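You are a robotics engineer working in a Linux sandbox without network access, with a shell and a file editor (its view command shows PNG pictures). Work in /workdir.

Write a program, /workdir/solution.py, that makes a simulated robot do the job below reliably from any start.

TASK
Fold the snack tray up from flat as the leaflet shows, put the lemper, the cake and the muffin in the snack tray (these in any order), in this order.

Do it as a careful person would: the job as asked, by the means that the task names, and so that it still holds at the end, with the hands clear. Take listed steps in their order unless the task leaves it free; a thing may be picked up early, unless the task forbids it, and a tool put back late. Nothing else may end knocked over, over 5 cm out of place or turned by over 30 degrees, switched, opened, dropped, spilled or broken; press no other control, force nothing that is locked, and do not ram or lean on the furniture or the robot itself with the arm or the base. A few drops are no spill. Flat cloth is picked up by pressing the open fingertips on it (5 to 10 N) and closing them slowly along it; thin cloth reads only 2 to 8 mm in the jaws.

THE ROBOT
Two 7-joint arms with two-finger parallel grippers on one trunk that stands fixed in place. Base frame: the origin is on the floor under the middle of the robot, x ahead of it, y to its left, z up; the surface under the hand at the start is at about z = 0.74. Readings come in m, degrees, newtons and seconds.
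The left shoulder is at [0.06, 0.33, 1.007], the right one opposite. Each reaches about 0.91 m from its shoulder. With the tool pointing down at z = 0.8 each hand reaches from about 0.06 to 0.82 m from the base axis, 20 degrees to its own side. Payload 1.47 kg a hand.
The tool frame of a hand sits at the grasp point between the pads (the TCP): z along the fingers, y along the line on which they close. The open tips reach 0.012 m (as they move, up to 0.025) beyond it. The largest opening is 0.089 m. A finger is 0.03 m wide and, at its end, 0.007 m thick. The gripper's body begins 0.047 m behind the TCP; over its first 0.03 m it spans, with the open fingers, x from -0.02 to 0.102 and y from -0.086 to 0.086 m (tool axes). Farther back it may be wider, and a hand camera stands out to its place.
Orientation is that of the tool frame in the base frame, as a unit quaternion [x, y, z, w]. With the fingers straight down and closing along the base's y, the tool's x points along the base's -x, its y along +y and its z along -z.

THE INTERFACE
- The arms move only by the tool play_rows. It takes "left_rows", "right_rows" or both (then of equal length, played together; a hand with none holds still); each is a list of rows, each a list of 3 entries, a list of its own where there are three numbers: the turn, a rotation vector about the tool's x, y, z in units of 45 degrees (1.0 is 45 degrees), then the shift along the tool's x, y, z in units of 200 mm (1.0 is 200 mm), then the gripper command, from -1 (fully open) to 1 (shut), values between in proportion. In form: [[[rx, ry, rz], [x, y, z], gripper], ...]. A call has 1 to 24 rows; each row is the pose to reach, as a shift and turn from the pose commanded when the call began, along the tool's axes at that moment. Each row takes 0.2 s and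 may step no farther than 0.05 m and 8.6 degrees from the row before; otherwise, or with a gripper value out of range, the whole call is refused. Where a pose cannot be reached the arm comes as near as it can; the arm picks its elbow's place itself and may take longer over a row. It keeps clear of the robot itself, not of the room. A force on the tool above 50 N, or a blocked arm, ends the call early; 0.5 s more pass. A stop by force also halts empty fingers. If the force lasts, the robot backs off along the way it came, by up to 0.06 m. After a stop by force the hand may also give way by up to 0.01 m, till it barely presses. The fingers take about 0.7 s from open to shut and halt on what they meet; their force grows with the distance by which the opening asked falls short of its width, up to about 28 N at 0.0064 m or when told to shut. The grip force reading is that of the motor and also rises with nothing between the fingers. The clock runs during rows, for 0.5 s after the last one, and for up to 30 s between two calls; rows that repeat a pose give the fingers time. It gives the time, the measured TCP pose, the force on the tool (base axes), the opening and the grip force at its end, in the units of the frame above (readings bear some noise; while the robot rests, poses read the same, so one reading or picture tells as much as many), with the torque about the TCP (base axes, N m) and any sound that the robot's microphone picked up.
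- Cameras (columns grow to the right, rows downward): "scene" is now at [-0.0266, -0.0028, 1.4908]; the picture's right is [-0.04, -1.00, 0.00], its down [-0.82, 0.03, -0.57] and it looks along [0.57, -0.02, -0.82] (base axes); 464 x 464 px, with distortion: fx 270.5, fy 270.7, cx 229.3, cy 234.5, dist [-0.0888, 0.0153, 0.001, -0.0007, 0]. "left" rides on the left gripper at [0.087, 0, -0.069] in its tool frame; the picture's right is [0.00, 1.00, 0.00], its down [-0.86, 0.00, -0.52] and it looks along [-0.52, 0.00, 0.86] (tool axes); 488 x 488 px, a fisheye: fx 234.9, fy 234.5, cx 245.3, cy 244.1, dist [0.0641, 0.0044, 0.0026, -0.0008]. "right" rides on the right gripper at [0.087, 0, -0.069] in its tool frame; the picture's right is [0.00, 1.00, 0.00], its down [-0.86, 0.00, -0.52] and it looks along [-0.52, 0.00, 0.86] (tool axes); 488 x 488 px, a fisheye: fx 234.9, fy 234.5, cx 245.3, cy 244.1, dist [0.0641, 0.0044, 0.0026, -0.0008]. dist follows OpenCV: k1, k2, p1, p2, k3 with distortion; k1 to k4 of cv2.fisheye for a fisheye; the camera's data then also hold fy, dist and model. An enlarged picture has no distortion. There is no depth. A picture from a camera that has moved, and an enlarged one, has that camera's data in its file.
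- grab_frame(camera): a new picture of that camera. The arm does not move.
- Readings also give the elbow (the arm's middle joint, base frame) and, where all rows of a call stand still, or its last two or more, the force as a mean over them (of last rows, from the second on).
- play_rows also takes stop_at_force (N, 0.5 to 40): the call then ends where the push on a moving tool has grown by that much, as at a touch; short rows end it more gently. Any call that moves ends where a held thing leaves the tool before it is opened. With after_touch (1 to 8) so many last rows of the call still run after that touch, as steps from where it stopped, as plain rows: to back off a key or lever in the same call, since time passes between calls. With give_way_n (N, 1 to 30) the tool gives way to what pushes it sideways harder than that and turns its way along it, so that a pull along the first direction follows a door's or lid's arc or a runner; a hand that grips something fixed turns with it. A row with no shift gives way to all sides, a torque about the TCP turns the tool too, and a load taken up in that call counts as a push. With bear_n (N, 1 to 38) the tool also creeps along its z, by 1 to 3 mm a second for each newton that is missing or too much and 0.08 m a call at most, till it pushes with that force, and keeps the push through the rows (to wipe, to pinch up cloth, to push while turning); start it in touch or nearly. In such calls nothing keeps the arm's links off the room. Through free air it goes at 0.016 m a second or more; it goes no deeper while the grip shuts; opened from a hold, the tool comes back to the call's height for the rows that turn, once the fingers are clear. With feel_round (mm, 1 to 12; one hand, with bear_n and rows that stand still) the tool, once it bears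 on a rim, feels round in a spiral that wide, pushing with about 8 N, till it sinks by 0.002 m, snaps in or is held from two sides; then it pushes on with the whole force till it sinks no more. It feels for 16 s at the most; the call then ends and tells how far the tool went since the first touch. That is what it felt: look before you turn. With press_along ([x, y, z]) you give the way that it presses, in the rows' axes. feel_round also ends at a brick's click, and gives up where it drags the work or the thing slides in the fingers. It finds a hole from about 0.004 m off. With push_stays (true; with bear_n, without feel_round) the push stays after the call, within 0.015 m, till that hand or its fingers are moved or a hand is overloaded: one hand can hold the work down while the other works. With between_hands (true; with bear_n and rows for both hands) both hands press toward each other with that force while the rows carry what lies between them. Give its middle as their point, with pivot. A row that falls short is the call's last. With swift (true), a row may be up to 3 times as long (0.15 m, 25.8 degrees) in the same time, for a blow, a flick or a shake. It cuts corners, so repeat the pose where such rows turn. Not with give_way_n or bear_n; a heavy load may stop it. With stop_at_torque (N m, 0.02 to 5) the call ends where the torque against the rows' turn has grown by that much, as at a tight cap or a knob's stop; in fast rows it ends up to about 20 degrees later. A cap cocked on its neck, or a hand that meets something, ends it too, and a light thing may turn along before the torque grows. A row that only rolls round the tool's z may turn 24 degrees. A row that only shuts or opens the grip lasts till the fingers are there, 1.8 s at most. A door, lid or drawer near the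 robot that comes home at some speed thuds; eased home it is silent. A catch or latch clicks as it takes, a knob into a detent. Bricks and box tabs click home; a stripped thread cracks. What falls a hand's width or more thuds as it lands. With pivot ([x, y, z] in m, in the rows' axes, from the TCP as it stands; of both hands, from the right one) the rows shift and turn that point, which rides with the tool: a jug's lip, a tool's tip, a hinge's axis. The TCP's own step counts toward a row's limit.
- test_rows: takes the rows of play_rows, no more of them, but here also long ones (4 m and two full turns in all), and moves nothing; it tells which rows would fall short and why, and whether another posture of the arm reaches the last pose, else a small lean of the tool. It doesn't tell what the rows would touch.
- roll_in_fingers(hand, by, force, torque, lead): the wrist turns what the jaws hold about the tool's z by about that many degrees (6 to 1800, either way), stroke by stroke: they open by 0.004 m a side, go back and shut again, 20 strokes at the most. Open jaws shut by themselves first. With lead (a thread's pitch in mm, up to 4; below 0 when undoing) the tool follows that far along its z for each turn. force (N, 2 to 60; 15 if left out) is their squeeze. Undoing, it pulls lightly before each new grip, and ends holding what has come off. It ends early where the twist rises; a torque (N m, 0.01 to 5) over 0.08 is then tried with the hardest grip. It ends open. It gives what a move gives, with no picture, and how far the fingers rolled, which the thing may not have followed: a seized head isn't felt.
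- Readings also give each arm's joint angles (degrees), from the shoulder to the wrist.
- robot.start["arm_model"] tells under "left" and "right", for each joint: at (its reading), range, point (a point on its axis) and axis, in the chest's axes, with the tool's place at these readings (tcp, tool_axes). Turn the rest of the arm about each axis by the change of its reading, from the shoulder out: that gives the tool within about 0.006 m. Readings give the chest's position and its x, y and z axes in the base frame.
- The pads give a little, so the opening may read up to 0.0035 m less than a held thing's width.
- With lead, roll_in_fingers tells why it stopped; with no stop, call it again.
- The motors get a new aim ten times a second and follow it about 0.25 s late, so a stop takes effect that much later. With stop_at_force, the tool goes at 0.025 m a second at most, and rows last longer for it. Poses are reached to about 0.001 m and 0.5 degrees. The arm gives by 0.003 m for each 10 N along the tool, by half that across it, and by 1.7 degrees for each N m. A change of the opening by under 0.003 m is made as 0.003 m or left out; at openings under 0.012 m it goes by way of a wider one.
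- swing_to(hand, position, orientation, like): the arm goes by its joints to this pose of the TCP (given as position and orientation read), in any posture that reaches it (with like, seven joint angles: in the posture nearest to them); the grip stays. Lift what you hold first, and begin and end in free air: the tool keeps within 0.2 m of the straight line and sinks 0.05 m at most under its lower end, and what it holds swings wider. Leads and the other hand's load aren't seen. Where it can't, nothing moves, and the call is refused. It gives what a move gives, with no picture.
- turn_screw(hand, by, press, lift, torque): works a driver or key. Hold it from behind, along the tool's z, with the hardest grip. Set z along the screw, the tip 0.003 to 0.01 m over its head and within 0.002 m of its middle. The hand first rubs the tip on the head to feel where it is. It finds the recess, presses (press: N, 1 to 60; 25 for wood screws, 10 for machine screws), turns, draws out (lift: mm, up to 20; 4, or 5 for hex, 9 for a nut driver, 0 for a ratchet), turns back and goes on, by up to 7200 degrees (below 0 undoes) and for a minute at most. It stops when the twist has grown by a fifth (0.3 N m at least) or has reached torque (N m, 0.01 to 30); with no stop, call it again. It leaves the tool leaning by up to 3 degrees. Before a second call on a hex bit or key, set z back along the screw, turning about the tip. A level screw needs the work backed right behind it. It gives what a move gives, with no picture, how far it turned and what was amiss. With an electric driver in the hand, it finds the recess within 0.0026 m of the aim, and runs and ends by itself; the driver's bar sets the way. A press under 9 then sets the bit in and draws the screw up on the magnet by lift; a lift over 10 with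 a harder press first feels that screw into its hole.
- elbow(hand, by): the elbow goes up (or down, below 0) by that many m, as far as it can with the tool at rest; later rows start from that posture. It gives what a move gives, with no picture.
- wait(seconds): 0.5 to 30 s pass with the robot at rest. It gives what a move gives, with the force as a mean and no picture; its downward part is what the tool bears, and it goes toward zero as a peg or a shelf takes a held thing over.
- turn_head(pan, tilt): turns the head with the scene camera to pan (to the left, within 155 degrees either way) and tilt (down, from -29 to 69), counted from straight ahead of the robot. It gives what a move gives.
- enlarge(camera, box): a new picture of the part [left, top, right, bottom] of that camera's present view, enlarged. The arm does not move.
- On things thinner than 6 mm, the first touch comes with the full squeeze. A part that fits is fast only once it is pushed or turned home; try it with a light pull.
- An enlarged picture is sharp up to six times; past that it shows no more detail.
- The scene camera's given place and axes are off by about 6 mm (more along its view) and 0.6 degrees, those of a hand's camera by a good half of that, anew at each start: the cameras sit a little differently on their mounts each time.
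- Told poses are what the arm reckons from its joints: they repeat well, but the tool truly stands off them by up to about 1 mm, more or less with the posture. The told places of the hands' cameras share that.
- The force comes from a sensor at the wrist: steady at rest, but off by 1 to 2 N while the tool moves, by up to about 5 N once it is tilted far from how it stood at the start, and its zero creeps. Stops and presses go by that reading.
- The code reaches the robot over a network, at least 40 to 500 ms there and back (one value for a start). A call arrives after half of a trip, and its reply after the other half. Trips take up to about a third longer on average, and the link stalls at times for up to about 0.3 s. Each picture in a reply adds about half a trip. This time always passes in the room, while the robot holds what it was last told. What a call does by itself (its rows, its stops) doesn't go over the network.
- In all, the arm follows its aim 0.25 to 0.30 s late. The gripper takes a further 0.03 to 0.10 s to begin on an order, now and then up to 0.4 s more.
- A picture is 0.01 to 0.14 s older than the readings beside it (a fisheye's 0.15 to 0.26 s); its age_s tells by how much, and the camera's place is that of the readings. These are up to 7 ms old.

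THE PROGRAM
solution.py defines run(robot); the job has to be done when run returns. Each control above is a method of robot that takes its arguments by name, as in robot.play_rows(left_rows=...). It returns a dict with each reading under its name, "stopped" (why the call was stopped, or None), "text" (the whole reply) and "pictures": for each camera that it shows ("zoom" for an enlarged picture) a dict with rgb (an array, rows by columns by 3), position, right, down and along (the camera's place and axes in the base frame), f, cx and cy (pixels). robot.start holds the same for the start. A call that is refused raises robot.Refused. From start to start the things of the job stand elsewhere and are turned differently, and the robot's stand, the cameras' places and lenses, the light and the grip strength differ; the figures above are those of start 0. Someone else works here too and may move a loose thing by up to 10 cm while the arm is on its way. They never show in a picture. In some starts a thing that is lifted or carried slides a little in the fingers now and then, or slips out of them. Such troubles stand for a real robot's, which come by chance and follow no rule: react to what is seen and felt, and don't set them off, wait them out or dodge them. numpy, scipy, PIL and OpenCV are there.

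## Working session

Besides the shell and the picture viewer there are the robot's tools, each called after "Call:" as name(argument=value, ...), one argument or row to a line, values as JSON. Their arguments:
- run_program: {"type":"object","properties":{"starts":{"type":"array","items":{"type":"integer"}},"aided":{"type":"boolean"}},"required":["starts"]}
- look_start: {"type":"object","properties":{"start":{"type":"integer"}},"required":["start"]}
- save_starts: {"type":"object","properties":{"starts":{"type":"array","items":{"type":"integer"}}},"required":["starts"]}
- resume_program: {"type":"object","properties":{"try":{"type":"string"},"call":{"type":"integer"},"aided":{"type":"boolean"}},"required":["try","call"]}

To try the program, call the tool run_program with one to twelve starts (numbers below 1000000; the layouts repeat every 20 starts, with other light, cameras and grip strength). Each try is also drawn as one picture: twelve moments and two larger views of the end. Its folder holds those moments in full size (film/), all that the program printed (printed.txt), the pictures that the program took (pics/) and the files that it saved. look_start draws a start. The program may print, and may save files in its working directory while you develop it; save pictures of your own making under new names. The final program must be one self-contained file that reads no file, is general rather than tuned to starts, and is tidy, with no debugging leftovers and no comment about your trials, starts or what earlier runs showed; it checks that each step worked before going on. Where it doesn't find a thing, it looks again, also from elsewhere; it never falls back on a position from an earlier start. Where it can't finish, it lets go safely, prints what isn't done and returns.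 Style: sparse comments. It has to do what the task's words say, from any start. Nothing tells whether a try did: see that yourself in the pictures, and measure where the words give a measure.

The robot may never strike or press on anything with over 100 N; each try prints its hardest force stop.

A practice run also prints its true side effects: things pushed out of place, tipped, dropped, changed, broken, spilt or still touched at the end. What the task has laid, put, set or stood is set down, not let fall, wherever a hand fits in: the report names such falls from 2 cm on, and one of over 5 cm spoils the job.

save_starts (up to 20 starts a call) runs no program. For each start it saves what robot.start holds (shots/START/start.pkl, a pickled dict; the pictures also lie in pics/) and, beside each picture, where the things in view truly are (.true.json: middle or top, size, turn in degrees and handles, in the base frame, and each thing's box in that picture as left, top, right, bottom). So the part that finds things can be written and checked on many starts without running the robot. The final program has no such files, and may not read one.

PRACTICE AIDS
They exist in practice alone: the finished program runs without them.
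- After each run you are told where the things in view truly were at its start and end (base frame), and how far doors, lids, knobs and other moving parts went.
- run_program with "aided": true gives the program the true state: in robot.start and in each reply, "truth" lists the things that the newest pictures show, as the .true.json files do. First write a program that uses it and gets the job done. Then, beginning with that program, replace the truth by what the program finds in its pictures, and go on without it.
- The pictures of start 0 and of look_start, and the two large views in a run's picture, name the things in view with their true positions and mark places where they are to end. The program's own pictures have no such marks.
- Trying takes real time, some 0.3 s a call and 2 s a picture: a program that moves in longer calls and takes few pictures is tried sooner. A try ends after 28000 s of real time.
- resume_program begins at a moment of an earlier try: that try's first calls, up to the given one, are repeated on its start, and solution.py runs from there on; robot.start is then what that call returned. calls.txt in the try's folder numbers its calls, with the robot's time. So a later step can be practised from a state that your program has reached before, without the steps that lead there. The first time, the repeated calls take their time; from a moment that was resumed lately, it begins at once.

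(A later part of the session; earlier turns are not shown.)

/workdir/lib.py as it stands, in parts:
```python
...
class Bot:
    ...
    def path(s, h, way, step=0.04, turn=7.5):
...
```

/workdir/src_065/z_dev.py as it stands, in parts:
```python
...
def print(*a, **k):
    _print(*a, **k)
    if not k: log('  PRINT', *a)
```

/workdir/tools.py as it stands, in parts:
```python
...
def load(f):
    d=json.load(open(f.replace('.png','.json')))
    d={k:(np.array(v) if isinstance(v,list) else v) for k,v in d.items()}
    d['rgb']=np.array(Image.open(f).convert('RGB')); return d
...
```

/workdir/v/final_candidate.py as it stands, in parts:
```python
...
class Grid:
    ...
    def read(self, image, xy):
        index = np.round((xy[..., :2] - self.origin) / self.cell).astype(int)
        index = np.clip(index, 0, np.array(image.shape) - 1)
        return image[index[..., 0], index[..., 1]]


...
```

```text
truly, at the end (base frame, m): snack tray middle [0.402, 0.19, 0.741], turned -81.0 degrees; lemper middle [0.395, 0.233, 0.76], turned 9.0 degrees; snack tray inside top [0.406, 0.191, 0.743], turned -81.0 degrees; cake middle [0.402, 0.181, 0.759], turned -170.0 degrees; muffin middle [0.411, 0.14, 0.761], turned 158.0 degrees; cake board middle [0.452, -0.05, 0.744], turned 134.0 degrees; snack tray right wall top middle [0.417, 0.096, 0.79], turned to 82.2 degrees (shut 90.0, open 0.0); snack tray left wall top middle [0.387, 0.284, 0.79], turned to 86.0 degrees (shut 90.0, open 0.0); snack tray right outer wall middle [0.418, 0.093, 0.766], turned to 89.4 degrees (shut 90.0, open 0.0); snack tray right inner wall middle [0.417, 0.1, 0.767], turned to 96.9 degrees (shut 90.0, open 0.0); snack tray left outer wall middle [0.386, 0.288, 0.766], turned to 89.4 degrees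 (shut 90.0, open 0.0); snack tray left back ear middle [0.419, 0.289, 0.764], turned to 89.5 degrees (shut 90.0, open 0.0); snack tray left inner wall middle [0.388, 0.281, 0.766], turned to 93.1 degrees (shut 90.0, open 0.0); snack tray front wall middle [0.346, 0.181, 0.766], turned to 89.4 degrees (shut 90.0, open 0.0); sieve disc middle [0.545, -0.285, 0.75], turned -90.0 degrees; snack tray back wall middle [0.458, 0.199, 0.766], turned to 89.4 degrees (shut 90.0, open 0.0)
truly, parts that move: snack tray right inner wall turns from 90 (shut) to 0 (open) degrees: -0 at the start, -0 to 109.9 on the way, 96.9 at the end; snack tray left back ear turns from 90 (shut) to 0 (open) degrees: 0 at the start, -78.9 to 155.3 on the way, 89.5 at the end; snack tray left outer wall turns from 90 (shut) to 0 (open) degrees: 0 at the start, 0 to 90.5 on the way, 89.4 at the end; snack tray right wall top turns from 90 (shut) to 0 (open) degrees: -0 at the start, -0 to 95.1 on the way, 82.2 at the end; snack tray left wall top turns from 90 (shut) to 0 (open) degrees: -0 at the start, -0 to 99.3 on the way, 86 at the end; snack tray back wall turns from 90 (shut) to 0 (open) degrees: -0 at the start, -0 to 161.1 on the way, 89.4 at the end; snack tray left inner wall turns from 90 (shut) to 0 (open) degrees: -0 at the start, -0 to 109.3 on the way, 93.1 at the end; snack tray right outer wall turns from 90 (shut) to 0 (open) degrees: 0 at the start, 0 to 90.5 on the way, 89.4 at the end
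The tray is folded and the snacks are in it.

start 63: the program ran to its end; ended at 833 s after 392 calls; force stops 1, the hardest at 50 N; side effects: none; picture: runs/069_start63/film.png
truly, at the start (base frame, m): snack tray middle [0.452, 0.145, 0.741], turned -63.0 degrees; lemper middle [0.375, -0.201, 0.766], turned 24.0 degrees; snack tray inside top [0.455, 0.146, 0.743], turned -63.0 degrees; cake middle [0.445, -0.166, 0.765], turned -61.0 degrees; muffin middle [0.514, -0.132, 0.767], turned -64.0 degrees; snack tray front wall middle [0.38, 0.108, 0.741], turned to -0.0 degrees (shut 90.0, open 0.0); snack tray back wall middle [0.523, 0.182, 0.741], turned to -0.0 degrees (shut 90.0, open 0.0); snack tray left outer wall middle [0.396, 0.253, 0.741], turned to 0.0 degrees (shut 90.0, open 0.0); snack tray right outer wall middle [0.508, 0.036, 0.741], turned to 0.0 degrees (shut 90.0, open 0.0); snack tray left front ear middle [0.327, 0.214, 0.741], turned to -0.0 degrees (shut 90.0, open 0.0); snack tray right front ear middle [0.436, 0.002, 0.741], turned to 0.0 degrees (shut 90.0, open 0.0); snack tray left wall top middle [0.383, 0.278, 0.741], turned to -0.0 degrees (shut 90.0, open 0.0); snack tray left back ear middle [0.467, 0.287, 0.741], turned to 0.0 degrees (shut 90.0, open 0.0); snack tray right back ear middle [0.577, 0.075, 0.741], turned to -0.0 degrees (shut 90.0, open 0.0); snack tray right wall top middle [0.52, 0.011, 0.741], turned to -0.0 degrees (shut 90.0, open 0.0); cake board middle [0.445, -0.166, 0.744], turned -64.0 degrees
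truly, at the end (base frame, m): snack tray middle [0.427, 0.168, 0.741], turned -84.0 degrees; lemper middle [0.423, 0.21, 0.76], turned -174.0 degrees; snack tray inside top [0.431, 0.169, 0.743], turned -84.0 degrees; cake middle [0.426, 0.158, 0.759], turned 6.0 degrees; muffin middle [0.433, 0.117, 0.761], turned -42.0 degrees; cake board middle [0.445, -0.166, 0.744], turned -64.0 degrees; snack tray left wall top middle [0.417, 0.263, 0.79], turned to 88.8 degrees (shut 90.0, open 0.0); snack tray right wall top middle [0.437, 0.073, 0.79], turned to 80.9 degrees (shut 90.0, open 0.0); snack tray left outer wall middle [0.417, 0.266, 0.766], turned to 89.4 degrees (shut 90.0, open 0.0); snack tray right front ear middle [0.405, 0.07, 0.764], turned to 89.5 degrees (shut 90.0, open 0.0); snack tray left inner wall middle [0.417, 0.259, 0.766], turned to 90.3 degrees (shut 90.0, open 0.0); snack tray right outer wall middle [0.437, 0.07, 0.766], turned to 89.5 degrees (shut 90.0, open 0.0); snack tray right inner wall middle [0.436, 0.077, 0.767], turned to 98.2 degrees (shut 90.0, open 0.0); snack tray front wall middle [0.37, 0.162, 0.766], turned to 89.4 degrees (shut 90.0, open 0.0); snack tray back wall middle [0.483, 0.174, 0.766], turned to 89.4 degrees (shut 90.0, open 0.0); sieve disc middle [0.545, -0.385, 0.75], turned -90.0 degrees
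truly, parts that move: snack tray front wall turns from 90 (shut) to 0 (open) degrees: -0 at the start, -0 to 161.5 on the way, 89.4 at the end; snack tray back wall turns from 90 (shut) to 0 (open) degrees: -0 at the start, -0 to 161.1 on the way, 89.4 at the end; snack tray left outer wall turns from 90 (shut) to 0 (open) degrees: 0 at the start, 0 to 90.5 on the way, 89.4 at the end; snack tray right outer wall turns from 90 (shut) to 0 (open) degrees: 0 at the start, 0 to 90 on the way, 89.5 at the end; snack tray left front ear turns from 90 (shut) to 0 (open) degrees: -0 at the start, -78.9 to 156.7 on the way, 89.5 at the end; snack tray right front ear turns from 90 (shut) to 0 (open) degrees: 0 at the start, -78.9 to 156.9 on the way, 89.5 at the end; snack tray left wall top turns from 90 (shut) to 0 (open) degrees: -0 at the start, -0 to 99 on the way, 88.8 at the end; snack tray left back ear turns from 90 (shut) to 0 (open) degrees: 0 at the start, -78.9 to 156.9 on the way, 89.5 at the end
The tray is folded and the snacks are in it.
```

```bash
cd /workdir && python3 - <<'E'
import glob,os,json
from PIL import Image, ImageDraw
num=lambda f:int(os.path.basename(f).split('_')[0])
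W=Image.new('RGB',(5*280,2*280))
for k,s in enumerate(range(54,64)):
    fs=sorted(glob.glob(f'runs/069_start{s}/pics/*_right.png'),key=num)
    f=[f for f in fs if json.load(open(f[:-3]+'json'))['position'][1]>0.0][-1]
    im=Image.open(f).convert('RGB').crop((74,20,414,360)).resize((280,280),Image.LANCZOS); ImageDraw.Draw(im).text((4,4),str(s),fill=(255,0,0))
    W.paste(im,(k%5*280,k//5*280))
W.save('v/ends069.png')
fs=sorted(glob.glob('runs/069_start61/pics/*_right.png'),key=num)[-30:]
W=Image.new('RGB',(6*230,5*230))
for k,f in enumerate(fs):
    im=Image.open(f).convert('RGB').crop((74,80,414,420)).resize((230,230),Image.LANCZOS); p=json.load(open(f[:-3]+'json'))['position']
    ImageDraw.Draw(im).text((4,4),f'{num(f)} z{p[2]:.3f}',fill=(255,0,0)); W.paste(im,(k%6*230,k//6*230))
W.save('v/slip61.png')
E
grep -n -i "stop\|limit" runs/069_start63/calls.txt | cut -c1-200 | head -5; sed -n 1,3p runs/069_start63/calls.txt | cut -c1-200
```

```text
1 1.2 s wait
2 4.2 s swing_to
3 7.6 s swing_to
```

View /workdir/v/ends069.png

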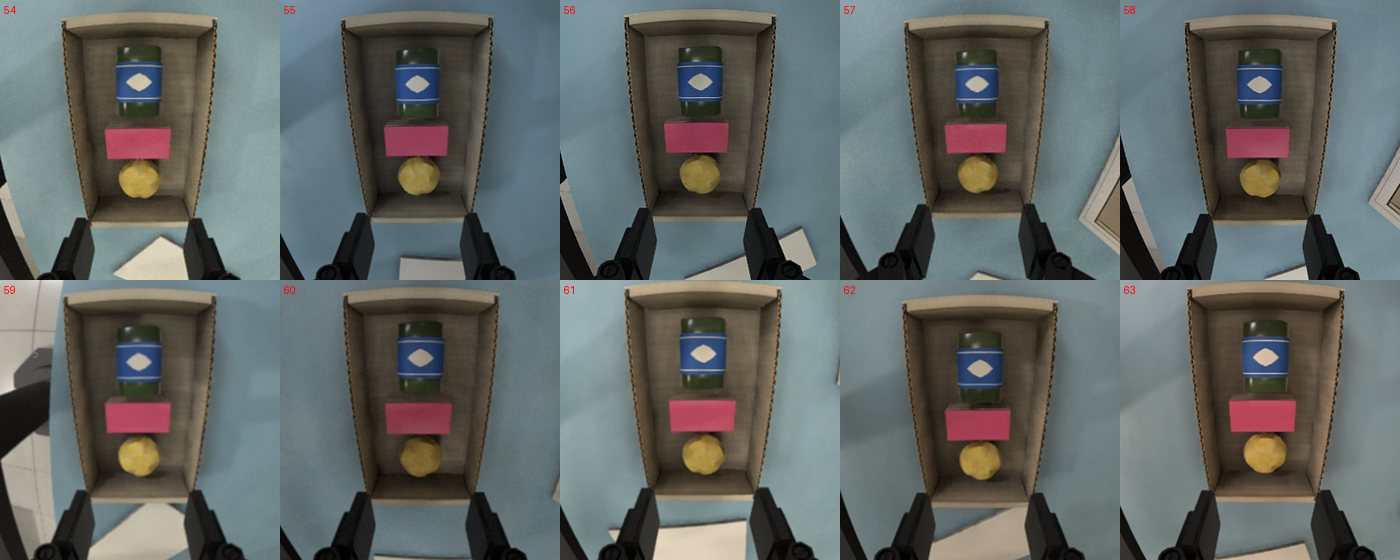

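View /workdir/v/slip61.png

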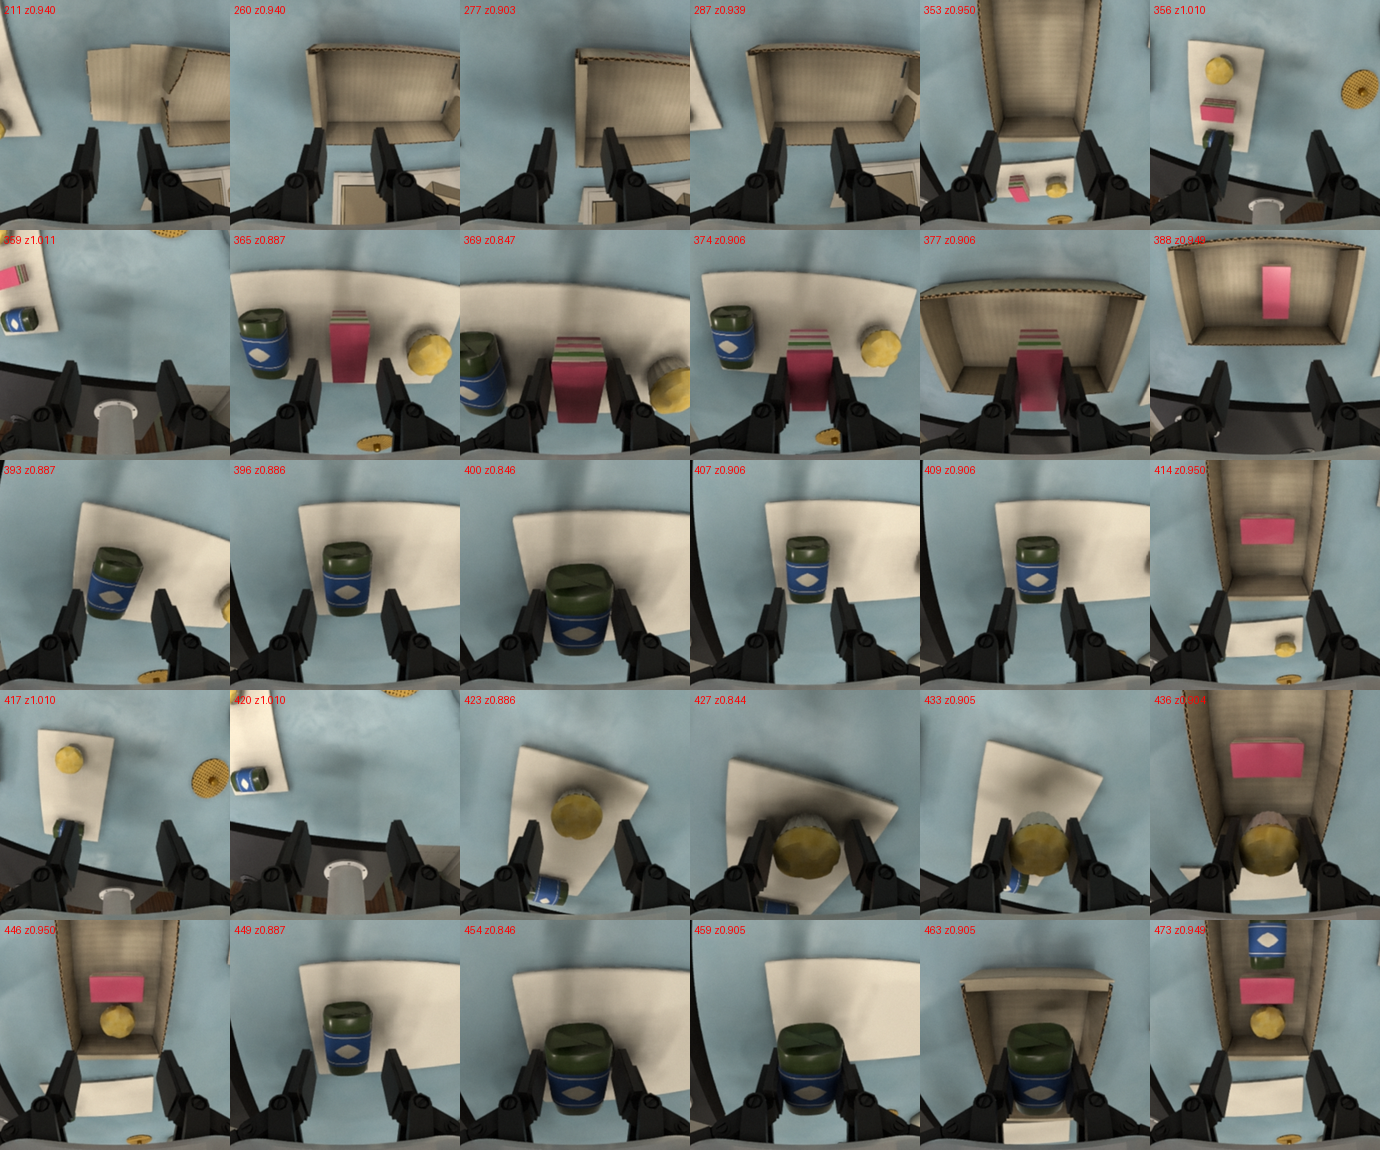

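```bash
cd /workdir && md5sum solution.py v/final_candidate.py && wc -l solution.py && python3 -c "import ast;ast.parse(open('solution.py').read());print('parses')" && echo '--- file access / aids / leftovers' && grep -nE "open\(|pickle|\.load\(|imwrite|\.save\(|truth|environ|TODO|DEBUG" solution.py; echo '--- imports'; grep -nE "^(import|from) " solution.py; echo '--- comments'; grep -n "#" solution.py
```

```text
3f611370b5f1196aee0a215763063792  solution.py
3f611370b5f1196aee0a215763063792  v/final_candidate.py
1521 solution.py
parses
--- file access / aids / leftovers
--- imports
5:import re
6:from collections import namedtuple
7:from contextlib import suppress
9:import cv2
10:import numpy as np
11:from scipy.optimize import least_squares
12:from scipy.spatial.transform import Rotation as Rot
--- comments
79:# ---------------------------------------------------------------- pictures
167:# ---------------------------------------------------------------- the tray's shape
169:# Millimetres. Creases are named ('wall', side), ('ear', end, side) and ('outer' | 'top' | 'inner', end).
270:        # Steps along each normal are about half a pixel long.
358:# ---------------------------------------------------------------- room to work
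460:# ---------------------------------------------------------------- arms
465:# Joint angles for a hand that points down straight ahead of its shoulder.
677:# ---------------------------------------------------------------- finding and shifting the tray
851:# ---------------------------------------------------------------- folding
968:# Radius, angle and lean of the finger that carries a wall over.
1132:# ---------------------------------------------------------------- finding the snacks
1152:# Millimetres. `shape` outlines the part that has the colours, which show gaps of up to twice `seam`
1153:# and vary in brightness by up to `grain`.
1236:# ---------------------------------------------------------------- filling
1460:# ---------------------------------------------------------------- the job
```

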